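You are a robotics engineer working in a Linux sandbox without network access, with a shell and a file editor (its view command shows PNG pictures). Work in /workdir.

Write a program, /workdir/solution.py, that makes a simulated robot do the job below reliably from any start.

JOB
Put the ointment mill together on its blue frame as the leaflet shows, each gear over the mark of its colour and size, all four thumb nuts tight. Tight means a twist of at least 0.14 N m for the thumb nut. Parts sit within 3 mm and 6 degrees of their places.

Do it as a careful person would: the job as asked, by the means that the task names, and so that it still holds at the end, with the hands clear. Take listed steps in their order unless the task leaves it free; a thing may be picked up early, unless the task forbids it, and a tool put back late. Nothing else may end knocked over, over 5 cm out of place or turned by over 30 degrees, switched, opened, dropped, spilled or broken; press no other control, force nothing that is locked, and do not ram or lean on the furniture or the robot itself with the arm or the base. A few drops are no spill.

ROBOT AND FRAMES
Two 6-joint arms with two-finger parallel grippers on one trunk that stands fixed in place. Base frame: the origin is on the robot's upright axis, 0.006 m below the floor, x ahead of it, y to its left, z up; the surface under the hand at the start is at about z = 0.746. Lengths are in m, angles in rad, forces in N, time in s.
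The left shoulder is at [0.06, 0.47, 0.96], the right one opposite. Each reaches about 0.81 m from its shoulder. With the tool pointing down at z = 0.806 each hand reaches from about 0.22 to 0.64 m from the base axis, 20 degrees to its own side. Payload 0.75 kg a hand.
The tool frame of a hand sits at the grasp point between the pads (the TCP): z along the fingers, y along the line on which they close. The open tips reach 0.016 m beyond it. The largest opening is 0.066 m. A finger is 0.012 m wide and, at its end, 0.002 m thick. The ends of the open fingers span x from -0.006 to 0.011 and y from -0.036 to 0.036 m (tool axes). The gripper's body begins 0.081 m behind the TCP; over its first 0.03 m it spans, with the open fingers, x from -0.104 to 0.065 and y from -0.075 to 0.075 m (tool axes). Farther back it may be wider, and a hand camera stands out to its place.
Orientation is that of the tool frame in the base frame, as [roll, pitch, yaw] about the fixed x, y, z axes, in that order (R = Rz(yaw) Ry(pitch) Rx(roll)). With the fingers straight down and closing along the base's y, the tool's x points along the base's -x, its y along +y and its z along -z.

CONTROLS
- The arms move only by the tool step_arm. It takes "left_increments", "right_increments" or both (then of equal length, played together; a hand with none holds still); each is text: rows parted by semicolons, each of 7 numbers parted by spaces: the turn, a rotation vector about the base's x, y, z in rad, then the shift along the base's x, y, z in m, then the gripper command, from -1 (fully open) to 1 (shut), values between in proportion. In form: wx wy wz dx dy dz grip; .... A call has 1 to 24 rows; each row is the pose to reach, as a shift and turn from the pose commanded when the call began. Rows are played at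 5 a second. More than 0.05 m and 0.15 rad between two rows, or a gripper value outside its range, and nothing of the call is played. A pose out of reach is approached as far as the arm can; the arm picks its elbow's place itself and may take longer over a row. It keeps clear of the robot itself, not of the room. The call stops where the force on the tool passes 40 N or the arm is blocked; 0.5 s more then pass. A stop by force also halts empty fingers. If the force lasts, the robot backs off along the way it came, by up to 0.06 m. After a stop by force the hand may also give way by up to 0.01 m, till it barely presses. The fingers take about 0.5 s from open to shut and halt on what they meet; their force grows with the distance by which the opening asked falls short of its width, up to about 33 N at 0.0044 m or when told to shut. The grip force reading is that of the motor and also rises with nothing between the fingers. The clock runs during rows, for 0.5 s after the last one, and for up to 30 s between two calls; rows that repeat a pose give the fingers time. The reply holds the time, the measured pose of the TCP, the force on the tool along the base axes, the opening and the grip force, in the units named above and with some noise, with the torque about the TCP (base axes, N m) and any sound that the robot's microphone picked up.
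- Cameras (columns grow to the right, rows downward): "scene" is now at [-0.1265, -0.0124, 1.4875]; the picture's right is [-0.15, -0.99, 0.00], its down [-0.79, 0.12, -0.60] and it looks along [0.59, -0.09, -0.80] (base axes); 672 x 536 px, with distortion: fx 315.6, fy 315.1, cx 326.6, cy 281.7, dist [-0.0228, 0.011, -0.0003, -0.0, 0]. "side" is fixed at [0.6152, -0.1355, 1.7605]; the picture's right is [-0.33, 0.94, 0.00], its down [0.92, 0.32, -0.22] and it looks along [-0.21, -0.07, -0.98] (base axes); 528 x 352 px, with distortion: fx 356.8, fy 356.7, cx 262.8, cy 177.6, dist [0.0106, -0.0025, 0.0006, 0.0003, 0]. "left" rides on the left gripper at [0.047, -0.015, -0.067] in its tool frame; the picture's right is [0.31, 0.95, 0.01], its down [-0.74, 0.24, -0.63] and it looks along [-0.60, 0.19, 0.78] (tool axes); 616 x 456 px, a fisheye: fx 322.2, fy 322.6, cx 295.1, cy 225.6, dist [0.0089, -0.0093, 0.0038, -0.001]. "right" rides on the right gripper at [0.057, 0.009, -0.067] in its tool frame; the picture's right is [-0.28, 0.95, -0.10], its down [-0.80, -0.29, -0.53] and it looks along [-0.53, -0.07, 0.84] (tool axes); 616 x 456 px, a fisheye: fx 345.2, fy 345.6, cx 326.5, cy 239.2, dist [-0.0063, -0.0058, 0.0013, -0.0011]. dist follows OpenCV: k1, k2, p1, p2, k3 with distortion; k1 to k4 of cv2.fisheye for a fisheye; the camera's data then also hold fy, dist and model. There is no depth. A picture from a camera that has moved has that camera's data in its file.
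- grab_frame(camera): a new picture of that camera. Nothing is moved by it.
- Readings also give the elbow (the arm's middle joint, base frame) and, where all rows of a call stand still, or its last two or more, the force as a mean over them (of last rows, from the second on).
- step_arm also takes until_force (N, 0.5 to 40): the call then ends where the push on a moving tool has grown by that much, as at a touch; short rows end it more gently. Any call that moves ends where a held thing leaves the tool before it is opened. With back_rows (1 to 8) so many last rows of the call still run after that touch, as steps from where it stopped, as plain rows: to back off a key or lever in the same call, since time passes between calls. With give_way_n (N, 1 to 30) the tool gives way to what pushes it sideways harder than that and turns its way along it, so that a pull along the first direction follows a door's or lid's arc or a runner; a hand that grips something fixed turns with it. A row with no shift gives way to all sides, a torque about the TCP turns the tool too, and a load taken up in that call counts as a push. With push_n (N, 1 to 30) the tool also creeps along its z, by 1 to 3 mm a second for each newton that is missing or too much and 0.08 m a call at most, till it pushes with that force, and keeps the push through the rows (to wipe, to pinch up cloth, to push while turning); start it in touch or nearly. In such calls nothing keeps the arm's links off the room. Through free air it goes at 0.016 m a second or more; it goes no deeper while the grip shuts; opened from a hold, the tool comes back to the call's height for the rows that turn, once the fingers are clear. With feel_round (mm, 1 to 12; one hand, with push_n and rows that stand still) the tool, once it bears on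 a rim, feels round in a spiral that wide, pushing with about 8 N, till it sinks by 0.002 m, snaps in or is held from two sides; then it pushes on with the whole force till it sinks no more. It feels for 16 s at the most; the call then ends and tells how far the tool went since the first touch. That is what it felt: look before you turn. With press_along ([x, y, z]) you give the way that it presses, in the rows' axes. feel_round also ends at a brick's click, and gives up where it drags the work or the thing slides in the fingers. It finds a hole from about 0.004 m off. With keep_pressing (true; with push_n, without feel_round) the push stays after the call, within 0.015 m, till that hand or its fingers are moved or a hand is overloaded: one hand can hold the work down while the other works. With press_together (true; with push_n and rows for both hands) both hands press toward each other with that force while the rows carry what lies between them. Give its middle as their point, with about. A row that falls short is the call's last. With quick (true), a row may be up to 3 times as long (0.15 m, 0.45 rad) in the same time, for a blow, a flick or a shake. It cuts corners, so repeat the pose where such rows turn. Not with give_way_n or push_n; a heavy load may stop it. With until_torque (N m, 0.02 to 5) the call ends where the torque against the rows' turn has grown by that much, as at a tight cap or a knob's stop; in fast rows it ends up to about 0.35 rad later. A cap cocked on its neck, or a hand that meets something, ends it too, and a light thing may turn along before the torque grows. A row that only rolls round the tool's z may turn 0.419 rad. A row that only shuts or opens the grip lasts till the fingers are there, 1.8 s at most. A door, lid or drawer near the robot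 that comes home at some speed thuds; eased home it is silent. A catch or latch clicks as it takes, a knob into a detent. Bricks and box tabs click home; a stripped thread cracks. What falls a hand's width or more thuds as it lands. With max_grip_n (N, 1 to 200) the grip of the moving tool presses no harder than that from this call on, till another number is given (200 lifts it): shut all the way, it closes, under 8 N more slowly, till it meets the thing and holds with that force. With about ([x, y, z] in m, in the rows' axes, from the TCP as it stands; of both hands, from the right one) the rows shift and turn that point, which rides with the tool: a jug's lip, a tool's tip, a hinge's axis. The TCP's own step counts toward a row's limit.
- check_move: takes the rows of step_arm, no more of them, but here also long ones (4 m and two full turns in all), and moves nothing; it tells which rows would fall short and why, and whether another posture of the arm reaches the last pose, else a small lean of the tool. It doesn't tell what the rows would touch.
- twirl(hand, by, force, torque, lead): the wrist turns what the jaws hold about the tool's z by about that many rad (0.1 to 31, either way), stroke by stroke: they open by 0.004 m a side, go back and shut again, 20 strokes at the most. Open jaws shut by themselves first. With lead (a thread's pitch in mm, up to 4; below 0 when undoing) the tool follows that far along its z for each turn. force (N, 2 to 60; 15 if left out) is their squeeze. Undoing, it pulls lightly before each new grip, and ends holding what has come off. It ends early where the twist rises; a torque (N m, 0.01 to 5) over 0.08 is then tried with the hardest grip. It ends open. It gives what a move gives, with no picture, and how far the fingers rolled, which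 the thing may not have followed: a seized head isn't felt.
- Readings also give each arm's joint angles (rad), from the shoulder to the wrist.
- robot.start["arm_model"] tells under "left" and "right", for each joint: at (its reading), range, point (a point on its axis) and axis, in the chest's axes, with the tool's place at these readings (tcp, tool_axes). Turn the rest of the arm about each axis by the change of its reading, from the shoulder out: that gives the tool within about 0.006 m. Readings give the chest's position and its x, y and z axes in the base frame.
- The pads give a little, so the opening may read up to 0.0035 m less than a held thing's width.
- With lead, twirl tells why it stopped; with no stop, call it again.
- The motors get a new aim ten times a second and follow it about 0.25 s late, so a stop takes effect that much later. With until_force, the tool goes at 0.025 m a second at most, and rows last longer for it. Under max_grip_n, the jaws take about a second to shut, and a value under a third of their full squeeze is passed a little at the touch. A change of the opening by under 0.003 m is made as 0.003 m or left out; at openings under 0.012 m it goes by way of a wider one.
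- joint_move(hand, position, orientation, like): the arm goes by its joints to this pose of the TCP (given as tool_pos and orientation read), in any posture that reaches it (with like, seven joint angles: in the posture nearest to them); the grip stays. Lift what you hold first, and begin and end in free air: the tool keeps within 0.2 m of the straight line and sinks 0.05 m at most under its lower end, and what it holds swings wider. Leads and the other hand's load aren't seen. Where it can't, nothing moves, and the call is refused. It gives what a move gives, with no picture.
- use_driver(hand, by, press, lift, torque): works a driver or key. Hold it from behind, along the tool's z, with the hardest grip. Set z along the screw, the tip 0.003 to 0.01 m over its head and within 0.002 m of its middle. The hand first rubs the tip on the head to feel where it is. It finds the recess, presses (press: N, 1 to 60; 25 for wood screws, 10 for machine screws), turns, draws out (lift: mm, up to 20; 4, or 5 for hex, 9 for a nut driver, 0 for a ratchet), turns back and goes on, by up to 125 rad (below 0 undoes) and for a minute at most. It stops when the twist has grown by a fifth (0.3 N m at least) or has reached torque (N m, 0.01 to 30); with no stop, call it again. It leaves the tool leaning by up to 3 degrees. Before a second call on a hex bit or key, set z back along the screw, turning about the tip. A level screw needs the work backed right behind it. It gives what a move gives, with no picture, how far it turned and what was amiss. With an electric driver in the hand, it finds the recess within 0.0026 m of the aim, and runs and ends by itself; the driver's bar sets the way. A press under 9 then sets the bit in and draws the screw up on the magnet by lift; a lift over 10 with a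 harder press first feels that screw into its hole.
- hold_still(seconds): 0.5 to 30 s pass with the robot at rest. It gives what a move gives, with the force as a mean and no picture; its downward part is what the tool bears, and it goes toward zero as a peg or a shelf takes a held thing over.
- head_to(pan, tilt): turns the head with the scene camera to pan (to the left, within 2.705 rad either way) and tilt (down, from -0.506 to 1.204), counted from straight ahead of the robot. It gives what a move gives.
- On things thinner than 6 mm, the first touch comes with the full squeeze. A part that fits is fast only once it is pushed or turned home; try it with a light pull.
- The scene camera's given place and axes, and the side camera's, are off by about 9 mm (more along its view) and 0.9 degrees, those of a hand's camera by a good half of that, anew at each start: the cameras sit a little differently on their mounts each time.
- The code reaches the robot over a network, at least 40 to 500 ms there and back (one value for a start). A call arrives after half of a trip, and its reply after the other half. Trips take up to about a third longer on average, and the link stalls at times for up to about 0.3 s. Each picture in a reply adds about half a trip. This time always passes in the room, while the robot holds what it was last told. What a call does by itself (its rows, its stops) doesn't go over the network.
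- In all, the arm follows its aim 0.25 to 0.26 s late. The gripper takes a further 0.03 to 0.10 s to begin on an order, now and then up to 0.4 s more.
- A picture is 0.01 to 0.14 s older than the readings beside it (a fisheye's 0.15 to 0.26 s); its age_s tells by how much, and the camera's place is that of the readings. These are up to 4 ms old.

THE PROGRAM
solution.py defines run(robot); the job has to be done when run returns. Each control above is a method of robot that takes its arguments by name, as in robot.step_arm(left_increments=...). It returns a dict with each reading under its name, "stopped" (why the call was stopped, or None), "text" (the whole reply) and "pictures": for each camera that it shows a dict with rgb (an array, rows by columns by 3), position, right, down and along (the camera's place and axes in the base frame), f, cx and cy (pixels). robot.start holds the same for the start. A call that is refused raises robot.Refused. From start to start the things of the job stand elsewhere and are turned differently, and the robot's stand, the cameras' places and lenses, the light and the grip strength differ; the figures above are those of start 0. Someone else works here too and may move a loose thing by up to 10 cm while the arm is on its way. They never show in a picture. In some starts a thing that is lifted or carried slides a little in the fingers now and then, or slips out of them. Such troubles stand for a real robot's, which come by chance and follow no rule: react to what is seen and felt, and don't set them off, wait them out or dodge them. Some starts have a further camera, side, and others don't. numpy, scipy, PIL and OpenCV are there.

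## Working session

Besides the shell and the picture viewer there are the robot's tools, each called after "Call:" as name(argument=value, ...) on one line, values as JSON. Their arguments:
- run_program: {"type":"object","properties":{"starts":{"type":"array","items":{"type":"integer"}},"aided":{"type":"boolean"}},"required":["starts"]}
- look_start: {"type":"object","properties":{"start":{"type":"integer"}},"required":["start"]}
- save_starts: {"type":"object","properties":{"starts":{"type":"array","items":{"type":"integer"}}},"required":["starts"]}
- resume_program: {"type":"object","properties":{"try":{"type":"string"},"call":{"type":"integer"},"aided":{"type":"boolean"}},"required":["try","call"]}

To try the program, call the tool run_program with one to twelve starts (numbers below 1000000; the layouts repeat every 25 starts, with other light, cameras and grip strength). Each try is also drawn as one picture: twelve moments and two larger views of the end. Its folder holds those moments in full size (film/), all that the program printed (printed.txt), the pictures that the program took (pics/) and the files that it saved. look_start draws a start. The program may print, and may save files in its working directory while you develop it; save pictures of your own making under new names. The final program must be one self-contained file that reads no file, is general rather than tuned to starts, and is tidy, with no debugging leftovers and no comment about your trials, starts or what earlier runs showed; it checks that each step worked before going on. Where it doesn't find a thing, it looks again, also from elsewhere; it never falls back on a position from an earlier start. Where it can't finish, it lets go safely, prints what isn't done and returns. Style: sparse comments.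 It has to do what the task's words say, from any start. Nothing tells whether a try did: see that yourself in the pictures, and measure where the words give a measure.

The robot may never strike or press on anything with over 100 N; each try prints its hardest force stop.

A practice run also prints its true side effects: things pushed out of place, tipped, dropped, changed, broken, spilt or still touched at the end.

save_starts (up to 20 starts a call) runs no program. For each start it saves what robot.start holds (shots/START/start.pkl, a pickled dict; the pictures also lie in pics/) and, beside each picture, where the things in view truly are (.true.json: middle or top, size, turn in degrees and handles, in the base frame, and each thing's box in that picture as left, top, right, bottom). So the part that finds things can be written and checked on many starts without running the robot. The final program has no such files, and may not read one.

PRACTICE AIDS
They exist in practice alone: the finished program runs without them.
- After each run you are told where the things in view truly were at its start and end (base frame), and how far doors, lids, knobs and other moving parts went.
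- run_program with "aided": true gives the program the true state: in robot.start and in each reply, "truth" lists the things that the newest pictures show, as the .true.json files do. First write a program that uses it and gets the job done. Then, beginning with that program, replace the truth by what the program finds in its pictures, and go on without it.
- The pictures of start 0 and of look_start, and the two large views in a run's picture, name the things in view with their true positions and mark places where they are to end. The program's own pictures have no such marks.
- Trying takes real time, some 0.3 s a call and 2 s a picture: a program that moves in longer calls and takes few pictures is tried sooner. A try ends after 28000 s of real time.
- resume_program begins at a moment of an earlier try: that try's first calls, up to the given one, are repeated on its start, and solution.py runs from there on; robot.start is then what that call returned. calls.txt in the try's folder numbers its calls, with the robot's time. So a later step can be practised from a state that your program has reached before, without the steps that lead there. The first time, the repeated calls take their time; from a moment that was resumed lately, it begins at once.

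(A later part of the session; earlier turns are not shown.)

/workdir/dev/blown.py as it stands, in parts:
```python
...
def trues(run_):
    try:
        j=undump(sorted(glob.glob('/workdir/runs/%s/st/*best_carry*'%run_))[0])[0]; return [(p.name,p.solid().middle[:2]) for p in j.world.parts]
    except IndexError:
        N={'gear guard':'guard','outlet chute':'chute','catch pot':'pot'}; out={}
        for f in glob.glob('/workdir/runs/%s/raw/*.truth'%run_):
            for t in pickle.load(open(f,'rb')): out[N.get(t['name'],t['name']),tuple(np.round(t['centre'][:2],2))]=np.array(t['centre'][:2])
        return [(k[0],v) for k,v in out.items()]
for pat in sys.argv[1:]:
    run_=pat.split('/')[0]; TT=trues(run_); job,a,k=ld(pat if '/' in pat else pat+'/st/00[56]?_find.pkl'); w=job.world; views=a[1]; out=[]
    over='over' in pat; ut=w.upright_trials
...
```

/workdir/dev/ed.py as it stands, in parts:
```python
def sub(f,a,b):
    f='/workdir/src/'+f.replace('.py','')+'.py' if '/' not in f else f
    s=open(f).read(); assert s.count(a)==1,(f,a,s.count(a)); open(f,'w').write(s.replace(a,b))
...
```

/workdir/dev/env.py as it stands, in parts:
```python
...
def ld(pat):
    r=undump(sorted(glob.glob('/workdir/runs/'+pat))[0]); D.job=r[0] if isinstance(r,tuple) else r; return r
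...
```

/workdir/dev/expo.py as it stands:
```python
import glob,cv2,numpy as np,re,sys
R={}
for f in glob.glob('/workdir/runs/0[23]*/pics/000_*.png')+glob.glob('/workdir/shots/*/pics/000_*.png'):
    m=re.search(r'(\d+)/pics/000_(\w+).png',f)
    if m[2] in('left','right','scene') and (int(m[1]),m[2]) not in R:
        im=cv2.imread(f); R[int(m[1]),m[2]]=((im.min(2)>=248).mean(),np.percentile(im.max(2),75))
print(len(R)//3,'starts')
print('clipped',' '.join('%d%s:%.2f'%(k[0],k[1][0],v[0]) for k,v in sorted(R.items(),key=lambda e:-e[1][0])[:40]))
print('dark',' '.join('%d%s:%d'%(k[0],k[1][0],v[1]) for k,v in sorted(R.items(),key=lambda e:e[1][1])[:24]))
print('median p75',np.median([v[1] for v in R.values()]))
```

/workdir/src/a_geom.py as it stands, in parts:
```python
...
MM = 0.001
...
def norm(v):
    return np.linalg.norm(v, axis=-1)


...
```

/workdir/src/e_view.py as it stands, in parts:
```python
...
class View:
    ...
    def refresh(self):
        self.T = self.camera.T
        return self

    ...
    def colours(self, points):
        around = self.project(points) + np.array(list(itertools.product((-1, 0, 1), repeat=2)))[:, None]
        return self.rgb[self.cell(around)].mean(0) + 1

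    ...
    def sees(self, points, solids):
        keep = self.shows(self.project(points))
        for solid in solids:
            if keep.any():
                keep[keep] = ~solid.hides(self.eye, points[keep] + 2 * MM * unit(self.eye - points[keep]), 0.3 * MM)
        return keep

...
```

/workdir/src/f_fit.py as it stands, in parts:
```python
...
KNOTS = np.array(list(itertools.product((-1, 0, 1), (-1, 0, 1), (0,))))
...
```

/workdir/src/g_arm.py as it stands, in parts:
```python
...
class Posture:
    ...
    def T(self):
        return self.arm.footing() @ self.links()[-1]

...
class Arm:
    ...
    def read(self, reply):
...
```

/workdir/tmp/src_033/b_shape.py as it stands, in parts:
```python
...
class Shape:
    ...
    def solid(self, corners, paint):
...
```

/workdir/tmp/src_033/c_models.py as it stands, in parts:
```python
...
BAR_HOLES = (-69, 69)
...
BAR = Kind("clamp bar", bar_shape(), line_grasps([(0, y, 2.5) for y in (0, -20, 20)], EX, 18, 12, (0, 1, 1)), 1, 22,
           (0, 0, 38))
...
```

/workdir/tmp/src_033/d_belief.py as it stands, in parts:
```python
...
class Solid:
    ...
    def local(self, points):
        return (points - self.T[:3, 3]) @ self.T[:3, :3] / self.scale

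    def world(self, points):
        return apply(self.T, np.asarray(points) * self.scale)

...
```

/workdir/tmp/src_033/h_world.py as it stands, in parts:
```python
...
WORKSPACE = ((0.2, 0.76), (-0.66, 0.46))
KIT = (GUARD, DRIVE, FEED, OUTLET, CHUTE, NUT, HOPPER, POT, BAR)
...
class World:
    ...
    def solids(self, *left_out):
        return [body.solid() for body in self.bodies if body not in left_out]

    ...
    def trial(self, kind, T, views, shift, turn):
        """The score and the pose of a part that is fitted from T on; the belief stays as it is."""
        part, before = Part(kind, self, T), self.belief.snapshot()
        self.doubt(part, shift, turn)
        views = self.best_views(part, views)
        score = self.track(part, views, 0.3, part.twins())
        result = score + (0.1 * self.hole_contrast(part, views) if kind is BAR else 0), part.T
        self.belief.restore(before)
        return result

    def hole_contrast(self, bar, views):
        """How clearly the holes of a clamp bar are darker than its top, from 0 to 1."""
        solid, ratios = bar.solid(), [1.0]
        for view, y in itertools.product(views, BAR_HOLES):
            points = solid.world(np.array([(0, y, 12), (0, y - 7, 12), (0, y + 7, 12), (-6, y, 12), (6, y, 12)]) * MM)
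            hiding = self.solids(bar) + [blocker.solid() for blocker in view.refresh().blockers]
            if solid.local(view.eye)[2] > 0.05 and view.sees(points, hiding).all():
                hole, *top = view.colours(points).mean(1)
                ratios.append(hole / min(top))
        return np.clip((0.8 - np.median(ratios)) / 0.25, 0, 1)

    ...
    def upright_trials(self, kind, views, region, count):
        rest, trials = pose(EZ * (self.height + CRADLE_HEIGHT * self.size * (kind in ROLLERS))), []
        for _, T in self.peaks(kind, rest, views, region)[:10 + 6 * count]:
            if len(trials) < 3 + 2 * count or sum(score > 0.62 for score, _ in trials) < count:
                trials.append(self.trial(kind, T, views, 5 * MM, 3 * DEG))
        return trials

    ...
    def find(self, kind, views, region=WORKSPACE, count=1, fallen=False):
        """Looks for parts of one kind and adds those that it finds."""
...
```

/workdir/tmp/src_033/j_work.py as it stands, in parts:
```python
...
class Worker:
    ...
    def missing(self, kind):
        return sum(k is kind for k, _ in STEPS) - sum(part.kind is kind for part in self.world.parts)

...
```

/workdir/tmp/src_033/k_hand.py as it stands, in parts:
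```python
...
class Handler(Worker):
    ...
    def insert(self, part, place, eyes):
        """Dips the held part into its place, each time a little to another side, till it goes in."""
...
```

```bash
cd /workdir && cat src/j_work.py src/l_job.py
```

```text
# ---------------------------------------------------------------- moving about and looking

class Worker:
    """Moves the arms through free air and keeps the belief up to date."""

    def __init__(self, robot):
        self.world = World()
        self.belief = self.world.belief
        self.rig = Rig(robot, self.belief)
        self.arms = self.rig.arms
        self.plan = Planner(self.world, self.arms)

    def travel(self, arm, goal):
        for pace in np.array([1, 0.6, 0.4, 0.3]) * (0.028 if arm.load else 0.042):
            route = self.plan.route(arm, goal)
            if goal is not arm.parking and arm.other.grip and self.plan.crosses(arm, [arm.q] + route):
                self.park(arm.other)
            free = arm.follow(route, pace)
            if arm.load and not arm.holding:
                raise Lost(arm.load)
            if free and arm.ease():
                return arm.anchor() if arm.adrift and not arm.load else None
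        raise Trouble(f"the {arm.name} arm doesn't get through")

    def park(self, arm):
        if norm(gap(arm.parking, arm.hand.T)[:3]) > 0.04:
            self.travel(arm, arm.parking)

    def look_from(self, arm, T):
        arm.grip = WIDEST
        self.travel(arm, T)
        return self.rig.look(arm)

    def look_over(self, x, y, count=1):
        """Views of a place on the table by the hand on that side."""
        arm = self.arms[int(y < 0)]
        return [self.look_from(arm, T) for T in self.plan.tour(arm, np.array([x, y, self.world.height]), count)]

    def spot_frame(self):
        """Finds the frame roughly with the head's camera."""
        world, rest = self.world, pose(EZ * self.world.height)
        frame = Part(FRAME, world, rest)
        for pan, tilt, least in ((-0.1, 0.93, 0.72), (0.25, 0.8, 0.7), (-0.45, 0.8, 0.65), (0.0, 0.95, 0.5)):
            self.rig.turn_head(pan, tilt)
            view = self.rig.overview()
            world.doubt(frame, 8 * MM, 3 * DEG)
            before = self.belief.snapshot()
            peaks = scan([view], frame, rest, ((0.34, 0.76), (-0.36, 0.2)), [])
            if world.track(frame, [view], least, [T for _, T in peaks[:10]]):
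                (x, y), yaw = frame.T[:2, 3], yaw_of(frame.T)
                self.belief.restore(before)
                frame.hang(world.table, flat_pose(x, y, world.height, yaw))
                world.doubt(frame, 0.017, 3 * DEG)
                world.frame = frame
                return view
        raise Trouble("the frame is not to be seen")

    def calibrate(self, views, overview):
        """Learns the cameras' mounts from the fingers, and the arms' errors from the frame."""
        world, belief = self.world, self.belief
        for arm in self.arms:
            fit(belief, [(v, finger) for v in views if v.camera.offset is arm.mount for finger in v.blockers[:2]])
            belief.loosen(arm.mount, [0.3 * MM] * 3 + [0] * 3)
        for view in views:
            belief.start(view.camera.parent.offset, view.camera.parent.parent.slack())
        prior, good = belief.cov, []
        for view in views * 2:
            if view not in good and world.track(world.frame, [view]):
                good.append(view)
        if any(sum(view.camera.offset is arm.mount for view in good) < 3 for arm in self.arms):
            raise Trouble("the hands' cameras don't show the frame clearly")
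        belief.cov = prior
        fit(belief, [(view, world.frame) for view in good], search=False)
        for settled in (world.scale, world.table.offset, *(arm.mount for arm in self.arms)):
            belief.fix(settled)
        belief.start(overview.camera.offset, [8 * MM, 8 * MM, 12 * MM] + [0.9 * DEG] * 3)
        fit(belief, [(overview, world.frame)])

    def survey(self):
        world = self.world
        for arm in self.arms:
            self.park(arm)
        overview, near, wide = self.spot_frame(), [], []
        middle = world.frame.T[:3, 3]
        for arm in self.arms:
            near += [self.look_from(arm, T) for T in self.plan.tour(arm, middle + EZ * 0.04, 6)]
            for ahead, aside, slant in ((0.05, 0.27, 30), (-0.16, 0.22, 20)):
                target = middle + (ahead, aside * arm.side - 0.02, 0)
                wide.append(self.look_from(arm, outlook(arm, target, 0.38, 17, slant, 0)))
            self.park(arm)
        self.calibrate(near + wide, overview)
        for kind in KIT:
            world.find(kind, [overview] + wide + near[::2], count=self.missing(kind))
        for view in near + wide:
            self.belief.drop(view.camera.parent.offset)
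        for kind in KIT:
            self.search_table(kind)
        world.bound(overview)

    def missing(self, kind):
        return sum(k is kind for k, _ in STEPS) - sum(part.kind is kind for part in self.world.parts)

    def search_table(self, wanted):
        """Looks the table over for the parts of one kind, from where one was last seen, and notes others that it finds."""
        world, around = self.world, self.world.last_seen.get(wanted)
        places = [np.array(place) for place in itertools.product((0.34, 0.58), (0.24, 0.02, -0.2, -0.42))]
        if around is None:
            rounds = [(place, 3, fallen) for fallen in (False, True) for place in places]
        else:
            places.sort(key=lambda place: norm(place - around))
            rounds = [(around, 3, True), (around, 6, True)] + [(place, 3, True) for place in places]
        for turn, (place, count, fallen) in enumerate(rounds + [(place, 6, True) for place in places]):
            # A part that is still missing may lie under another, and show once that is gone.
            if not self.missing(wanted) or (around is not None and turn > 1 and world.loose(wanted)):
                return
            views = self.look_over(*place, count)
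            if place is around:
                world.review(views, around)
            for kind in filter(self.missing, KIT):
                world.find(kind, views, np.c_[place - 0.14, place + 0.14], self.missing(kind), fallen)
        if self.missing(wanted):
            raise LookupError(f"a {wanted.name} is not to be found")

    def regain(self, part):
        """Finds a part again, near where it was thought to be or else anywhere on the table."""
        world, around = self.world, part.T[:2, 3]
        if part.parent is not world.table:
            world.doubt(part, 5 * MM, 8 * DEG)
            if world.track(part, self.look_over(*around, 3), 0.5):
                return
        world.forget(part)
        self.search_table(part.kind)

    def follow(self, base, bodies, views):
        """Fits a base, by bodies that move with it, to new views."""
        before = self.belief.snapshot()
        for shift, turn in ((0.5 * MM, 0.2 * DEG), (6 * MM, 3 * DEG)):
            self.world.doubt(base, shift, turn, afresh=False)
            if fit(self.belief, [(view, body) for view in views for body in bodies], self.world.bodies)[0] > 0.5:
                return True
            self.belief.restore(before)
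        return False

    def follow_mill(self, views):
        return self.follow(self.world.frame, self.world.mill, views)

    def regain_frame(self):
        """Finds the frame again after it has moved."""
        world, frame = self.world, self.world.frame
        for arm in self.arms:
            self.park(arm)
        view, (x, y) = self.rig.overview(), frame.T[:2, 3]
        peaks = scan([view], frame, pose(EZ * world.height), ((x - 0.14, x + 0.14), (y - 0.14, y + 0.14)), [])
        world.doubt(frame, 6 * MM, 3 * DEG)
        world.track(frame, [view], 0.3, [frame.T] + [T for _, T in peaks[:4]])
        views = [self.look_from(arm, T) for arm in self.arms if not arm.load
                 for T in self.plan.tour(arm, frame.T[:3, 3] + EZ * 0.04, 1)]
        if not self.follow_mill(views):
            raise Trouble("the frame is not to be seen")

    def follow_load(self, arm, views):
        """Fits the part in the hand, which may have slid in the fingers."""
        part = arm.load
        for slide, swivel, least in ((2 * MM, 3 * DEG, 0.55), (6 * MM, 12 * DEG, 0.37), (6 * MM, 25 * DEG, 0.42)):
            about_tips = np.linalg.solve(twist_matrix(part.offset.value), twist_matrix(pose(TIP * 0.6)))
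            self.belief.start(part.offset, about_tips * [slide, 0.5 * MM, slide, swivel / 2, swivel, swivel / 3])
            if self.world.track(part, views, least):
                return True
        return False

    def station(self, helper, part, poses):
        """Brings the free hand to where it can watch; gives the arms whose cameras are then of use."""
        T = self.plan.vantage(helper, part, poses)
        for _ in range(2):
            if T is not None and not self.plan.crosses(helper, [helper.q] + self.plan.route(helper, T)):
                self.travel(helper, T)
                return [helper.other, helper]
            self.park(helper)
        return [helper.other]


# ---------------------------------------------------------------- the job

class Assembly(Handler):
    """The steps of the leaflet."""

    def __init__(self, robot):
        super().__init__(robot)
        self.frame_way = []

    def persist(self, step, *arguments, tries=7):
        for _ in range(tries - 1):
            try:
                return step(*arguments)
            except Trouble as trouble:
                self.recover(trouble)
        return step(*arguments)

    def recover(self, trouble):
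        """Empties the hands and finds again what was lost."""
        lost = [trouble.part]
        for arm in self.arms:
            self.plan.failures.append((arm, arm.hand.T))
            lost.append(self.let_go(arm))
        if self.world.frame in lost:
            self.regain_frame()
        for part in self.world.parts[:]:
            if part in lost:
                self.regain(part)

    def let_go(self, arm):
        """Puts down what the hand holds and takes the hand into free air; gives that part if its place is in doubt."""
        part, world = arm.load, self.world
        if part and arm.holding:
            with part.supposed(part.origin):
                carry = self.plan.ferry(part, [world.frame.solid()], [arm], [part.carry.grasp])
            with contextlib.suppress(Trouble):
                return self.set_down(part, carry.target if carry else part.origin)
        if arm.load and arm.holding:
            self.sink(arm, shifted(part.T, EZ * (world.height - part.solid().bottom)), 0)
        if arm.load:
            world.let_fall(part)
            arm.load = None
        if arm.grip == 0:
            arm.set_grip(min(WIDEST, max(arm.opening, arm.width) + 8 * MM))
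        if part or not self.plan.in_air(self.plan.swept(arm, arm.q), world.solids()):
            self.back_off(arm)
        return part

    def put_aside(self, part, carry):
        self.pick(part, carry)
        self.set_down(part, carry.target)

    def clear_way(self, body, track, blockers):
        keep_out = [self.world.cradle.solid(self.world.cradle_home), self.world.frame.solid(self.frame_way[-1])]
        for part in blockers[:]:
            carry = self.plan.ferry(part, keep_out + [body.solid(T) for T in track])
            if carry:
                self.put_aside(part, carry)
                blockers.remove(part)
        if blockers:
            raise Trouble(f"there is no way to move the {blockers[0].name}", blockers[0])

    def shift_cradle(self, track):
        """Slides the cradle by one of the rollers that lie in it."""
        world = self.world
        carry, handle = self.easiest(world.cradled, lambda part: track[-1] @ part.offset.value)
        if not carry:
            raise Trouble("the rollers are out of reach")
        self.slide(world.cradle, handle, [carry], track)
        world.doubt(world.cradle, 5 * MM, 4 * DEG)
        for roller in world.cradled:
            world.doubt(roller, 1.2 * MM, 0.7 * DEG)
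        if not self.follow(world.cradle, world.cradled, [self.rig.look(carry.arm)]):
            raise Lost(handle)

    def least_bend(self, cradle):
        """How straight an elbow gets in fetching the rollers with the cradle at this pose; 0 where one can't be had."""
        world, bends = self.world, [FAIR_BEND]
        with world.frame.supposed(self.frame_way[-1]), world.cradle.supposed(cradle):
            for roller in world.cradled:
                carry = self.plan.best_carry(roller, [world.seat_pose(dict(STEPS)[roller.kind])])
                bends.append(carry.arm.solve(roller.T @ self.plan.hold(carry.grasp))[2] if carry else 0.0)
        return min(bends)

    def draw_cradle(self, reach):
        """Draws the cradle in till its rollers are within that reach, or farther where that eases the elbow."""
        keep_out = [self.world.frame.solid(T) for T in self.frame_way]
        options = [self.plan.cradle_track(within, keep_out) for within in np.arange(max(reach, 0.5), 0.48, -0.025)]
        track, blockers = max(options, key=lambda option: round(self.least_bend(shifted(option[0][-1], EX * 8 * MM)), 1))
        self.clear_way(self.world.cradle, track, blockers)
        self.shift_cradle(track)

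    def bring_rollers(self):
        """Draws the cradle nearer where a roller would be too heavy for the outstretched arm."""
        cradle, self.frame_way = self.world.cradle, self.plan.frame_track()[0]
        for kind in ROLLERS:
            self.search_table(kind)
        for _ in range(2):
            farthest = self.plan.roller_reach(cradle.T)
            if farthest > EASY_REACH + 0.015 or self.least_bend(cradle.T) < 0.8 * FAIR_BEND:
                self.draw_cradle(min(EASY_REACH, farthest - 0.02))

    def return_cradle(self):
        cradle, home = self.world.cradle, self.world.cradle_home
        for _ in range(2):
            way = gap(home, cradle.T)[:3] * (1, 1, 0)
            if norm(way) > 0.035:
                short = 0.025 * (self.plan.roller_reach(home) > EASY_REACH)
                self.shift_cradle(line(cradle.T, shifted(cradle.T, way - capped(way, short)), 0.025))

    def bring_frame(self):
        """Slides the frame into easy reach, after clearing its way."""
        frame = self.world.frame
        for _ in range(4):
            if frame.T[0, 3] < 0.37 and np.isfinite(self.plan.work_strain(frame.T, 8 * MM)):
                return
            self.frame_way, blockers = self.plan.frame_track()
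            self.clear_way(frame, self.frame_way, blockers)
            self.slide(frame, frame, *self.plan.stud_holds(self.frame_way))
            self.world.doubt(frame, 5 * MM, 3 * DEG)
            if not self.follow_mill([self.rig.look(arm) for arm in self.arms]):
                raise Lost(frame)
        raise Trouble("the frame doesn't come into reach")

    def easiest(self, parts, target_of):
        options = [(self.plan.best_carry(part, [target_of(part)]), part) for part in parts]
        return min(options, key=lambda option: option[0].cost if option[0] else np.inf)

    def hand_on(self, parts, seat, limit):
        """Sets one of the parts, the uppermost first, down where it is easier to take to its seat."""
        for part in sorted(parts, key=lambda part: -part.solid().middle[2]):
            carry = self.plan.relay(part, self.world.seat_pose(seat), limit)
            if carry:
                self.put_aside(part, carry)
                return True
        return False

    def install(self, kind, seat):
        world = self.world
        self.search_table(kind)
        if kind in ROLLERS and [part.parent for part in world.loose(*ROLLERS)] == [world.cradle]:
            self.return_cradle()
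        for _ in range(5):
            parts = [part for part in world.loose(kind) if part.parent is world.frame] or world.loose(kind)
            if self.misfit(parts[0], world.place(parts[0], seat, parts[0].T).T) < 1:
                parts[0].seat = seat
                return
            carry, part = self.easiest(parts, lambda part: world.seat_pose(seat))
            cost = carry.cost if carry else np.inf
            if cost > HARD and self.hand_on([part] if carry else parts, seat, cost / 2):
                continue
            if not carry:
                break
            self.pick(part, carry)
            return self.fit_in(part, seat)
        if kind in ROLLERS and world.cradled:
            self.draw_cradle(self.plan.roller_reach(world.cradle.T) - 0.04)
        raise Trouble(f"the {kind.name} is out of reach", part)

    def tighten(self, nut):
        world, seat = self.world, nut.seat
        place = world.place(nut, seat, nut.T)
        with nut.supposed(place.T):
            carry = self.plan.best_carry(nut, [place.T], holds=[grasp for grasp in NUT.grasps if grasp.R[2, 2] < -0.999])
        if not carry:
            raise Trouble("a thumb nut is out of reach")
        arm, spot = carry.arm, Node(place, pose(EZ * (0.027 - THREAD * world.size), carry.grasp.R))
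        self.park(arm.other)
        arm.grip = self.plan.opening(carry.grasp)
        self.travel(arm, shifted(spot.T, EZ * 0.035))
        if not self.follow_mill([self.rig.look(arm)]):
            raise Lost(world.frame)
        self.close_in(arm, spot.T)
        arm.relax()
        self.screw_down(nut, carry, spot.T[:3, 3], place.T[2, 3] - THREAD * world.size)
        self.back_off(arm)
        nut.tight = True
        nut.hang(world.frame, world.place(nut, seat, nut.T).T)
        views = [self.rig.look(arm)]
        self.follow_mill(views)
        self.check_seat(nut, seat, views)

    def complete(self, kind, seat):
        if not self.world.occupant(seat):
            self.install(kind, seat)
        if kind is NUT and not self.world.occupant(seat).tight:
            self.tighten(self.world.occupant(seat))

    def inspect(self):
        """Looks at the finished mill from both sides: the parts that only rest on it must still be in place."""
        for arm in self.arms:
            self.park(arm)
        views = [self.look_from(arm, T) for arm in self.arms
                 for T in self.plan.tour(arm, self.world.frame.T[:3, 3] + EZ * 0.06, 1)]
        self.follow_mill(views)
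        for part in self.world.mill:
            if part.kind in (POT, CHUTE, GUARD, HOPPER):
                self.check_seat(part, part.seat, views)

    def build(self):
        for kind, seat in STEPS:
            self.persist(self.complete, kind, seat)
        self.inspect()

    def assemble(self):
        self.survey()
        self.persist(self.bring_rollers)
        self.persist(self.bring_frame)
        self.persist(self.build, tries=2)

    def withdraw(self):
        for step in (self.let_go, self.park):
            for arm in self.arms:
                with contextlib.suppress(Trouble):
                    step(arm)

    def left_undone(self):
        for kind, seat in STEPS:
            part = self.world.occupant(seat)
            if not part or (kind is NUT and not part.tight):
                yield f"{'tighten' if part else 'fit'} the {kind.name}"


def run(robot):
    job = Assembly(robot)
    try:
        job.assemble()
    except Exception as trouble:
        print(f"Giving up: {trouble}.")
    job.withdraw()
    undone = ", ".join(job.left_undone())
    print(f"Not done: {undone}." if undone else "The mill is together and its four thumb nuts are tight.")
```

```bash
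cd /workdir && python3 dev/expo.py; cat dev/s5.py dev/s1.py; ls runs/036_start264/pics | head -60; nproc; grep -n "BAR" src/c_models.py
```

```text
120 starts
clipped 264r:0.43 7r:0.35 7l:0.26 234l:0.19 1011r:0.17 257r:0.12 7s:0.12 1018l:0.07 1000l:0.05 240l:0.04 208l:0.03 1019r:0.02 1007l:0.02 260l:0.02 17r:0.02 1007r:0.02 1002l:0.01 210r:0.01 249l:0.01 209l:0.01 23r:0.01 247l:0.01 260r:0.01 237l:0.01 0r:0.01 237r:0.01 219l:0.01 1012r:0.01 207r:0.01 1016l:0.01 233r:0.01 210l:0.01 100l:0.01 248r:0.01 213l:0.01 203r:0.01 251l:0.01 253r:0.01 22s:0.01 1001l:0.01
dark 12s:120 1013s:121 245s:124 214s:125 221s:128 245r:130 231s:132 249s:132 1015s:132 228s:133 18s:133 206r:133 211s:134 243s:134 75s:135 1012s:135 52r:135 252l:136 220s:137 212s:137 209s:137 236s:138 241s:139 229r:140
median p75 176.0
def scenario(robot):
    job = Assembly(robot)
    Assembly.search_table = lambda s, kind: None
    job.survey()
    for place in ((0.58, -0.2), (0.34, 0.02), (0.34, -0.2)):
        views = job.look_over(*place, 3); dump((job, (np.array(place), views), {}), 'st/%04d_over.pkl' % D.n)
def scenario(robot):
    _run(robot)
000_left.json
000_left.png
000_right.json
000_right.png
000_scene.json
000_scene.png
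000_side.json
000_side.png
008_scene.json
008_scene.png
012_left.json
012_left.png
016_left.json
016_left.png
020_left.json
020_left.png
024_left.json
024_left.png
028_left.json
028_left.png
032_left.json
032_left.png
036_left.json
036_left.png
040_left.json
040_left.png
045_right.json
045_right.png
049_right.json
049_right.png
053_right.json
053_right.png
057_right.json
057_right.png
061_right.json
061_right.png
066_right.json
066_right.png
071_right.json
071_right.png
075_right.json
075_right.png
080_right.json
080_right.png
083_right.json
083_right.png
089_right.json
089_right.png
092_left.json
092_left.png
097_left.json
097_left.png
102_left.json
102_left.png
105_right.json
105_right.png
109_right.json
109_right.png
113_right.json
113_right.png
2
3:BAR_HOLES = (-69, 69)
53:    for y in BAR_HOLES:
235:BAR = Kind("clamp bar", bar_shape(), line_grasps([(0, y, 2.5) for y in (0, -20, 20)], EX, 18, 12, (0, 1, 1)), 1, 22,
241:BAR.topples([(45, 0), (45, 180), (90, 0), (90, 180), (175, -90)], all_round((0, 0, 6), EZ, 0, 11.9, 10))
257:         (BAR, (-62, 31, 112, 0)), (BAR, (62, 31, 112, 0)),
```

```bash
cd /workdir && python3 - <<'E'
import cv2,numpy as np
ims=[cv2.imread('runs/036_start264/pics/%s_right.png'%k) for k in ('080','083','109')]
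def tone(im,k,t):
    f=im.astype(np.float32); g=np.sqrt(f+12)*20+k*np.maximum(f-t,0)
    return g
rows=[]
for k,t in ((0,0),(1.5,225)):
    row=[]
    for im in ims:
        image=cv2.GaussianBlur(tone(im,k,t),(0,0),0.6); smooth=cv2.GaussianBlur(image,(0,0),0.6)
        dx, dy = cv2.Sobel(smooth, cv2.CV_32F, 1, 0), cv2.Sobel(smooth, cv2.CV_32F, 0, 1)
        channel = np.hypot(dx, dy).argmax(2)[..., None]
        dx, dy = (np.take_along_axis(d, channel, 2)[..., 0] for d in (dx, dy))
        low = max(14.0, 2.5 * np.percentile(np.hypot(dx, dy), 30))
        e = cv2.Canny((4 * dx).astype(np.int16), (4 * dy).astype(np.int16), 4 * low, 8 * low, L2gradient=True) > 0
        o=im.copy(); o[e]=(0,0,255); row.append(o); print(low)
    rows.append(np.hstack(row))
cv2.imwrite('tmp/m.png',np.vstack(rows))
E
```

```text
14.0
15.247884
14.0
19.036654
21.150589
16.45241
```

View /workdir/tmp/m.png

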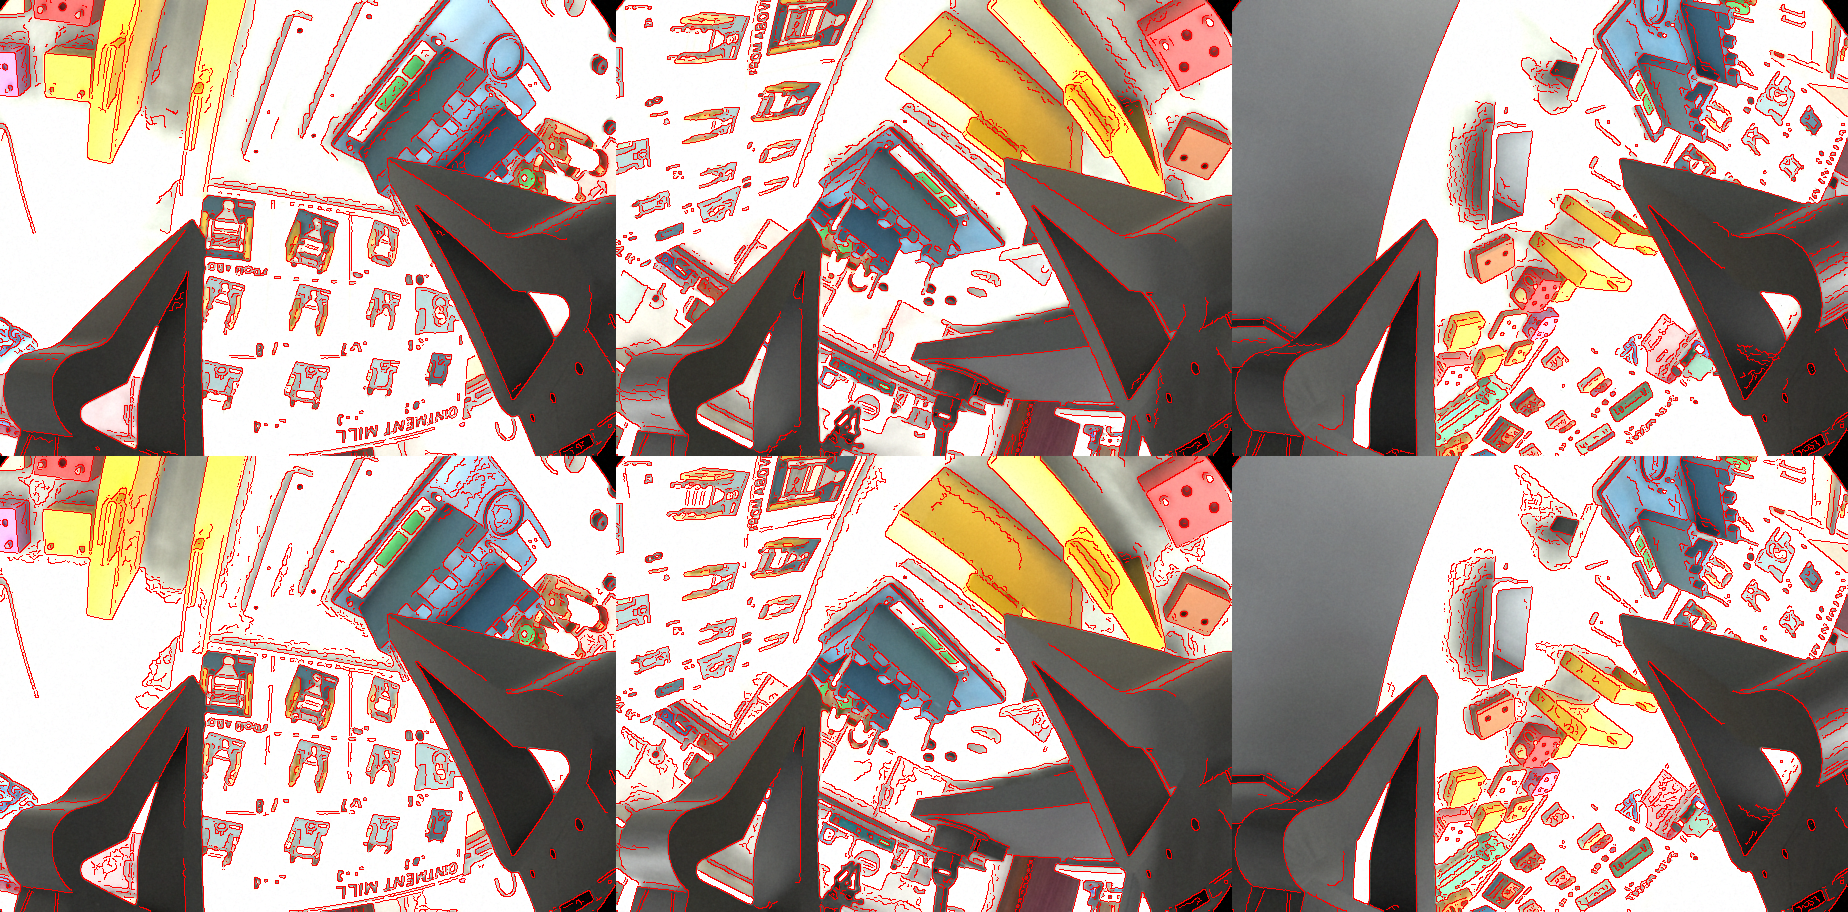

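```bash
cd /workdir && cat > dev/blown2.py <<'E'
# blown2.py PAT...: for bar trials, (edge score, hole contrast) of true (*) and false trials
exec(open('/workdir/dev/blown.py').read().split("for pat in")[0])
for pat in sys.argv[1:]:
    run_=pat.split('/')[0]; TT=trues(run_); job,a,k=ld(pat if '/' in pat else pat+'/st/00[56]?_find.pkl'); w=job.world; views=a[1]; out=[]
    over='over' in pat
    if over: w.parts=[p for p in w.parts if p.kind is not BAR]
    else:
        for kd in KIT[:-1]:
            if job.missing(kd): w.find(kd,views,count=job.missing(kd))
    hc=w.hole_contrast; H=[]
    def h(b,v): H.append(hc(b,v)); return 0
    w.hole_contrast=h
    r=w.upright_trials(BAR,views,np.c_[a[0]-0.14,a[0]+0.14] if over else WORKSPACE,2)
    P=[p for n,p in TT if n==BAR.name]
    L=sorted([(s,hh,min(norm(T[:2,3]-p) for p in P)) for (s,T),hh in zip(r,H)],key=lambda e:-e[0]-0.2*e[1])[:7]
    print(pat[9:],' '.join('%s%.2f+%.1f(%d)'%('*' if d<0.008 else '',s,hh,d*1e3) for s,hh,d in L),flush=True)
E
time python3 dev/blown2.py 036_start264 036_start264/st/0069_over.pkl 036_start7 036_start7/st/00*_over.pkl 2>&1 | tail; sed -n 45,62p src/c_models.py; cat src/k_hand.py
```

```text
    r=w.upright_trials(BAR,views,np.c_[a[0]-0.14,a[0]+0.14] if over else WORKSPACE,2)
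  File "/workdir/src/h_world.py", line 175, in upright_trials
    trials.append(self.trial(kind, T, views, 5 * MM, 3 * DEG))
                  ~~~~~~~~~~^^^^^^^^^^^^^^^^^^^^^^^^^^^^^^^^^
  File "/workdir/src/h_world.py", line 152, in trial
    score = self.track(part, views, 0.3, part.twins())
  File "/workdir/dev/wrap.py", line 87, in g
    if ctx: L('=' + name, *ctx.send(r))
            ~^^^^^^^^^^^^^^^^^^^^^^^^^^
TypeError: 'list' object is not callable
        s.box((54 * side, 70 * side), (-88, 88), (6, 24), "brass")
    return s.finish(2)


def bar_shape():
    s = Shape()
    s.box((-9, 9), (-80, 80), (0, 11.9), "steel", 0.3)
    s.drum((0, 18.5, 11.9), (0, 18.5, 21), 2.6, "steel", 0.8)
    for y in BAR_HOLES:
        s.ring((0, y, 11.9), EZ, 3.2, 1.5)
    return s.finish(2)


def guard_shape():
    s = Shape(4.0)
    s.box((7.8, 11), (-66, 66), (0, 98), "yellow", 1)
    s.box((-11, 11), (-82, 82), (98, 101), "yellow", 1)
    for end in (-1, 1):
# ---------------------------------------------------------------- taking hold and letting go

STROKE = 2.89


class Handler(Worker):
    """Picks, places, slides and turns things."""

    def sight(self, arm, part, shift, turn):
        """Fits a part that lies before the hand."""
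        self.world.doubt(part, shift, turn)
        twins = part.twins()
        if not self.world.track(part, [self.rig.look(arm)], 0.45, twins, 0.02):
            raise Lost(part)
        if len(twins) > 1 and norm(gap(part.T, twins[0])[3:]) > 20 * DEG:
            raise Trouble(f"the {part.name} lies another way round")

    def reach_for(self, part, carry):
        """Brings the open fingers to either side of the part."""
        arm, hold, opening = carry.arm, self.plan.hold(carry.grasp), self.plan.opening(carry.grasp)
        arm.grip, arm.endwise = min(WIDEST, opening + 0.02), part.toppled
        out = arm.way_out(part.T @ hold)
        self.travel(arm, shifted(part.T @ hold, out * 0.05))
        self.sight(arm, part, 4 * MM, 2 * DEG)
        arm.grip = opening
        arm.settle(arm.hand, shifted(part.T @ hold, out * 0.027), 2 * MM)
        self.sight(arm, part, 1.5 * MM, 1 * DEG)
        self.close_in(arm, part.T @ hold)

    @staticmethod
    def close_in(arm, T):
        for distance, within, tries in ((0.02, 1.2 * MM, 5), (0.009, 1.2 * MM, 1), (0, 0.9 * MM, 4), (0, 1.8 * MM, 4)):
            arm.settle(arm.hand, shifted(T, arm.way_out(T) * distance), within, tries)
        if norm(gap(T, arm.hand.T)[:3]) > 4 * MM:
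            raise Trouble(f"the {arm.name} hand's fingers don't get to their place")

    def shut(self, part, carry):
        carry.arm.width = carry.grasp.width * self.world.size
        carry.arm.set_grip(0.0)
        self.check_grip(carry.arm, part)

    @staticmethod
    def check_grip(arm, part):
        if not arm.holding:
            raise Lost(part)

    @staticmethod
    def back_off(arm):
        arm.rise(arm.way_out(arm.hand.T) * (0.05 if arm.endwise else 0.04))

    def pick(self, part, carry):
        arm, hold = carry.arm, self.plan.hold(carry.grasp)
        self.reach_for(part, carry)
        self.shut(part, carry)
        part.origin, part.carry = part.T, carry
        off = gap(inv(hold) @ inv(part.T) @ arm.hand.T, np.eye(4)) * [1, 0, 1, 0, 1, 0]
        part.hang(arm.hand, arm.hand.T @ inv(hold @ nudged(np.eye(4), off)))
        arm.load, part.seat = part, None
        arm.rise(EZ * 0.022)
        self.check_grip(arm, part)
        self.follow_load(arm, [self.rig.look(arm)])

    def watch(self, arm, eyes):
        self.check_grip(arm, arm.load)
        views = [self.rig.look(eye) for eye in eyes]
        if not self.follow_mill(views):
            raise Lost(self.world.frame)
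        if not self.follow_load(arm, views):
            raise Lost(arm.load)

    @staticmethod
    def sink(arm, target, floor, patience=3):
        """Lowers the load, kept over the target, till it is down to `floor` or rests; gives the height left."""
        part, bias = arm.load, arm.bias
        heights = [np.inf] * patience + [part.T[2, 3] - target[2, 3]]
        while floor < heights[-1] < heights[-1 - patience] - 1.5 * MM:
            step = gap(target, part.T)
            step[2] = -np.clip(heights[-1] - max(floor, 0), 2.5 * MM, 4.5 * MM)
            free = arm.steer(step, part.T[:3, 3])
            heights.append(part.T[2, 3] - target[2, 3])
            if not free:
                break
        arm.bias = bias
        return heights[-1]

    def insert(self, part, place, eyes):
        """Dips the held part into its place, each time a little to another side, till it goes in."""
        arm, drop, entry = part.carry.arm, part.carry.drop, part.kind.entry * self.world.size
        for attempt in range(15):
            if attempt % 3 == 0 or norm(gap(part.T, place.T)[3:5]) > 4 * DEG:
                arm.settle(part, shifted(place.T, EZ * (entry + 6 * MM)), 1.2 * MM)
                self.watch(arm, eyes)
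            aside = 0.45 * MM * np.sqrt(max(0, attempt - 1)) * rot(EZ * 2.4 * attempt)[0]
            arm.settle(part, shifted(place.T, aside + EZ * (entry + 3 * MM)), 0.6 * MM, 5)
            height = self.sink(arm, shifted(place.T, aside), drop + MM if drop else -3 * MM, 3 + attempt // 5)
            self.check_grip(arm, part)
            if height < drop + min(2.5 * MM, entry * (0.62 if attempt else 0.5)):
                self.watch(arm, eyes)
                if self.misfit(part, shifted(place.T, EZ * np.clip(height, 0, drop))) < 1:
                    return
            low = part.T
            arm.settle(part, shifted(low, EZ * max(entry + 4 * MM - height, 3 * MM)), 1.5 * MM, 4)
            # A nut that doesn't come up again has caught its thread.
            if part.kind is NUT and height < entry and part.T[2, 3] < low[2, 3] + 1.5 * MM:
                return
        raise Trouble(f"the {part.name} doesn't go home")

    @staticmethod
    def misfit(part, target):
        """How far a part is from a pose, as a share of what may be allowed."""
        error = gap(part.T, target)
        error[5] *= part.kind.turns < 3
        return max(norm(error[:3]) / (2.7 * MM), norm(error[3:]) / (4 * DEG))

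    def release(self, part, parent, T):
        arm, grasp, obstacles = part.carry.arm, part.carry.grasp, self.world.solids(part)
        plays = [play for play in np.arange(3 * MM, grasp.play, MM)
                 if self.plan.grip_space(arm, arm.hand.T, self.plan.opening(grasp, play), obstacles) > MM]
        arm.relax()
        arm.set_grip(self.plan.opening(grasp, max(plays, default=3 * MM)))
        part.hang(parent, T)
        arm.load = None
        self.back_off(arm)

    def set_down(self, part, target):
        """Puts the held part on the table, or a roller back into the cradle."""
        arm = part.carry.arm
        self.travel(arm, shifted(target, EZ * 0.02) @ inv(part.offset.value))
        self.follow_load(arm, [self.rig.look(arm)])
        arm.settle(part, shifted(target, EZ * 0.012), 1.5 * MM, 4)
        self.sink(arm, target, -MM)
        rest = nudged(target, gap(part.T, target) * (1, 1, 0, 0, 0, 1))
        self.release(part, self.world.bearer(rest), rest)
        if part.toppled:
            self.regain(part)
        else:
            self.sight(arm, part, 3 * MM, 2 * DEG)

    def fit_in(self, part, seat):
        """Puts the held part into its place on the frame."""
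        arm, place = part.carry.arm, self.world.place(part, seat, part.carry.target)
        gate = place.T @ pose(part.kind.gate)
        self.travel(arm, gate @ inv(part.offset.value))
        eyes = self.station(arm.other, part, [gate, place.T])
        self.watch(arm, eyes)
        self.insert(part, place, eyes)
        self.release(part, self.world.frame, place.T)
        views = [self.rig.look(eye) for eye in eyes]
        self.follow_mill(views)
        self.check_seat(part, seat, views)

    def check_seat(self, part, seat, views):
        part.seat = None
        self.world.doubt(part, 1.5 * MM, 1.5 * DEG)
        if not self.world.track(part, views, 0.42):
            raise Lost(part)
        if self.misfit(part, self.world.place(part, seat, part.T).T) > 1:
            raise Trouble(f"the {part.name} doesn't sit right")
        part.seat = seat

    def slide(self, body, handle, carries, track):
        """Slides a body over the table by one hold on `handle`, or by two, which can also turn it."""
        arms = [carry.arm for carry in carries]
        for carry in carries:
            self.reach_for(handle, carry)
            self.shut(handle, carry)
        start, hands, biases = body.T, np.array([arm.hand.T for arm in arms]), [arm.bias for arm in arms]
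        first = hands[:, :3, 3]
        for T in track + track[-1:] * 5:
            error, moves = gap(T, body.T), {}
            if T is track[-1] and norm(error[:2]) < 7 * MM and abs(error[5]) < 3 * DEG:
                break
            step = error / max(1, norm(error[:2]) / 0.025, abs(error[5]) / 0.1)
            rows = 6 if min(arm.q[2] for arm in arms) > EASY_BEND else 9
            for arm, goal in zip(arms, nudged(body.T, step) @ inv(start) @ hands):
                shift = gap(goal, arm.hand.T)[:3] * (1, 1, 0)
                rising = arm.solve(shifted(arm.hand.T, shift))[1] < arm.q[1]
                aim = shifted(arm.aimed, EZ * (goal[2, 3] - arm.aimed[2, 3] + (9 * MM if rising else 0)))
                own = np.r_[shift, 0, 0, gap(goal, aim)[5]]
                moves[arm] = [arm.solve(nudged(aim, own * (i + 1) / rows)) for i in range(rows)]
            self.rig.play(moves)
            now = np.array([arm.hand.T[:3, 3] for arm in arms])
            turn = swing(*[(points[-1] - points[0]) * (1, 1, 0) for points in (first, now)]) if arms[1:] else 0 * EZ
            body.hang(body.parent, shifted(turned(start, turn, first.mean(0)), (now - first).mean(0) * (1, 1, 0)))
            for arm in arms:
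                self.check_grip(arm, handle)
        for arm, bias in zip(arms, biases):
            arm.bias = bias
            arm.relax()
        for carry in carries:
            carry.arm.set_grip(self.plan.opening(carry.grasp))
            self.back_off(carry.arm)

    @staticmethod
    def wring(arm, free):
        """One stroke, by short steps past the `free` angle; true where the nut has come tight."""
        start, opening, twists = arm.hand.T, arm.opening, [0.0] * 3
        while arm.aim[5] < STROKE:
            step = min(0.1 if max(twists[-3:]) > 0.6 * TIGHT else max(0.4, free), STROKE + 0.01 - arm.aim[5])
            arm.roll(arm.aim[5] + step)
            twists.append(arm.twist)
            free -= step
            # On a nut that turns no farther, weak fingers begin to roll off sideways.
            rolling_off = norm(gap(arm.hand.T, start)[:2]) > 4 * MM and arm.opening < opening - MM
            if rolling_off or (np.mean(twists[-3:]) > TIGHT and twists[-1] > TIGHT):
                return max(twists) > TIGHT + 0.03
        return False

    def screw_down(self, nut, carry, spot, bottom):
        """Turns the nut stroke by stroke till it is tight, which is expected at the height `bottom`."""
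        arm = carry.arm
        for stroke in range(13):
            goal = spot - EZ * min(stroke, 5) * 0.8 * MM
            # A raised hand goes on rising as it rolls, and would take a nut that hasn't caught its thread off the stud.
            if stroke and goal[2] > arm.hand.T[2, 3] + 3 * MM:
                arm.glide(0.7 * EZ * (goal - arm.hand.T[:3, 3]))
            arm.roll(-STROKE)
            error = np.minimum(goal - arm.hand.T[:3, 3], (1, 1, 0))
            if norm(error * (1, 1, 0.6)) > 1.8 * MM:
                arm.glide(0.7 * error)
            self.shut(nut, carry)
            level = arm.hand.T[2, 3]
            if not stroke:
                arm.glide(-EZ * 2 * MM)
            free = 2 * np.pi * ((nut.T[2, 3] - bottom) / PITCH - 1.2)
            nut.hang(nut.parent, shifted(nut.T, -EZ * PITCH * STROKE / np.pi))
            tight = self.wring(arm, free)
            for _ in range(0 if stroke else 4):
                if arm.hand.T[2, 3] > level + 0.8 * MM:
                    arm.glide(-EZ * 3 * MM)
            arm.set_grip(self.plan.opening(carry.grasp))
            if tight:
                return
        raise Trouble("a thumb nut doesn't get tight")


real	0m17.061s
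user	0m16.645s
sys	0m0.405s
```

```bash
cd /workdir && sed -i 's/    L=sorted/    LL=sorted/; s/for s,hh,d in L)/for s,hh,d in LL)/' dev/blown2.py && time python3 dev/blown2.py 036_start264 036_start264/st/0069_over.pkl 036_start7 032_start242 032_start243 032_start244 031_start234 2>&1 | tail
```

```text
264 *0.55+0.9(2) *0.54+0.4(2) 0.49+0.0(137) 0.45+0.0(50) 0.44+0.0(388) 0.43+0.0(378) 0.42+0.0(291)
264/st/0069_over.pkl *0.56+1.0(2) 0.53+0.0(155) 0.49+0.0(192) *0.49+0.0(2) 0.46+0.0(56) 0.45+0.0(31) 0.43+0.0(137)
7 *0.79+1.0(6) *0.80+0.3(5) 0.47+0.0(154) 0.37+0.0(523) 0.36+0.0(505) 0.35+0.0(505) 0.34+0.0(608)
242 *0.75+1.0(0) *0.74+1.0(0) 0.55+0.0(16) 0.52+0.0(20) 0.51+0.0(25) 0.49+0.0(48) 0.39+0.0(64)
243 *0.81+1.0(0) *0.80+1.0(0) 0.50+0.0(48) 0.49+0.0(47) 0.37+0.0(516) 0.37+0.0(514) 0.36+0.0(560)
244 *0.81+0.8(0) *0.75+0.1(0) 0.59+0.0(47) 0.46+0.0(49) 0.35+0.0(549) 0.35+0.0(540) 0.31+0.0(543)
234 *0.81+1.0(0) *0.78+1.0(0) 0.50+0.0(412) 0.48+0.0(349) 0.44+0.0(319) 0.38+0.0(597) 0.36+0.0(590)
real	1m11.339s
user	1m10.249s
sys	0m1.191s
```

```bash
cd /workdir && python3 - <<'E'
import sys; sys.path.insert(0,'dev')
from ed import sub
sub('src/h_world.py','''        solid, ratios = bar.solid(), [1.0]
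        for view, y in itertools.product(views, BAR_HOLES):
            points = solid.world(np.array([(0, y, 12), (0, y - 7, 12), (0, y + 7, 12), (-6, y, 12), (6, y, 12)]) * MM)
            hiding = self.solids(bar) + [blocker.solid() for blocker in view.refresh().blockers]
            if solid.local(view.eye)[2] > 0.05 and view.sees(points, hiding).all():
                hole, *top = view.colours(points).mean(1)
                ratios.append(hole / min(top))
''','''        solid, ratios = bar.solid(), [1.0]
        for view, y in itertools.product(views, BAR_HOLES):
            cross = np.array([(0, y, 12), (0, y - 7, 12), (0, y + 7, 12), (-6, y, 12), (6, y, 12)]) * MM
            hiding = self.solids(bar) + [blocker.solid() for blocker in view.refresh().blockers]
            if solid.local(view.eye)[2] > 0.05 and view.sees(solid.world(cross), hiding).all():
                shades = np.array([view.colours(solid.world(cross + 2 * MM * knot)).mean(1) for knot in KNOTS])
                ratios.append(min(shades[:, 0] / shades[:, 1:].min(1)))
''')
E
time python3 dev/blown2.py 036_start264 036_start264/st/0069_over.pkl 036_start7 032_start24{2,3,4,5,6,7,8,9} 031_start2{34,35,36,37,38,39,40,41} 2>&1 | tail -30
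```

```text
264 *0.55+0.9(2) *0.54+0.6(2) 0.49+0.0(137) 0.45+0.0(50) 0.44+0.0(388) 0.43+0.0(378) 0.42+0.0(291)
264/st/0069_over.pkl *0.56+1.0(2) *0.49+0.6(2) 0.53+0.0(155) 0.49+0.0(192) 0.46+0.0(56) 0.45+0.0(31) 0.43+0.0(137)
7 *0.79+1.0(6) *0.80+0.3(5) 0.47+0.0(154) 0.37+0.0(523) 0.36+0.0(505) 0.35+0.0(505) 0.34+0.0(608)
242 *0.75+1.0(0) *0.74+1.0(0) 0.55+0.0(16) 0.52+0.0(20) 0.51+0.0(25) 0.49+0.0(48) 0.39+0.0(64)
243 *0.81+1.0(0) *0.80+1.0(0) 0.50+0.0(48) 0.49+0.0(47) 0.37+0.0(516) 0.37+0.0(514) 0.36+0.0(560)
244 *0.81+0.8(0) *0.75+0.1(0) 0.59+0.1(47) 0.46+0.0(49) 0.35+0.0(549) 0.35+0.0(540) 0.31+0.0(543)
245 *0.80+1.0(0) *0.78+1.0(0) 0.55+0.0(48) 0.49+0.0(25) 0.49+0.0(45) 0.44+0.0(35) 0.31+0.0(546)
246 *0.76+1.0(0) *0.75+1.0(0) 0.74+1.0(8) 0.46+0.0(49) 0.45+0.0(46) 0.32+0.0(541) 0.00+0.0(403)
247 *0.82+1.0(0) 0.82+1.0(10) *0.82+1.0(0) 0.58+0.0(18) 0.37+0.0(575) 0.37+0.0(562) 0.31+0.0(546)
248 *0.83+1.0(0) *0.80+0.2(0) 0.59+0.0(36) 0.57+0.0(46) 0.51+0.0(131) 0.34+0.0(574) 0.00+0.0(650)
249 *0.81+1.0(0) *0.80+1.0(0) 0.53+0.0(38) 0.52+0.0(39) 0.50+0.0(44) 0.47+0.0(48) 0.38+0.0(85)
234 *0.81+1.0(0) *0.78+1.0(0) 0.50+0.0(412) 0.48+0.0(349) 0.44+0.0(319) 0.38+0.0(597) 0.36+0.0(590)
235 *0.69+1.0(0) *0.68+1.0(0) *0.68+1.0(6) 0.43+0.0(47) 0.43+0.0(43) 0.43+0.0(162) 0.00+0.0(521)
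236 *0.79+1.0(0) *0.79+1.0(0) *0.79+1.0(5) 0.61+0.0(17) 0.49+0.0(45) 0.49+0.0(49) 0.32+0.0(545)
237 *0.73+1.0(0) *0.68+1.0(0) 0.50+0.0(36) 0.47+0.0(47) 0.45+0.0(35) 0.45+0.0(46) 0.33+0.0(586)
238 *0.71+1.0(0) *0.72+0.8(0) 0.52+0.0(18) 0.50+0.0(46) 0.38+0.0(83) 0.32+0.0(565) 0.00+0.0(529)
239 *0.77+1.0(0) *0.77+1.0(7) *0.74+1.0(0) 0.51+0.0(18) 0.31+0.0(529) 0.30+0.0(527) 0.30+0.0(534)
240 *0.65+1.0(0) *0.64+1.0(1) 0.64+1.0(9) 0.43+0.0(19) 0.41+0.0(47) 0.37+0.0(87) 0.36+0.0(73)
241 *0.75+1.0(0) *0.72+1.0(0) *0.72+1.0(6) 0.59+0.5(47) 0.53+0.0(19) 0.48+0.0(47) 0.31+0.0(516)
real	2m49.613s
user	2m48.166s
sys	0m1.745s
```

```bash
cd /workdir && python3 - <<'E'
import sys; sys.path.insert(0,'dev')
from ed import sub
sub('src/h_world.py','0.1 * self.hole_contrast','0.22 * self.hole_contrast')
E
python3 dev/blown.py 036_start264 036_start7 && dev/mk.sh s1
```

```text
264 14 pot 0.65 f0.57 | clamp 0.76/0.68 f0.37
7 14 drive 0.56 f0.00 | clamp 1.01/0.87 f0.47
```

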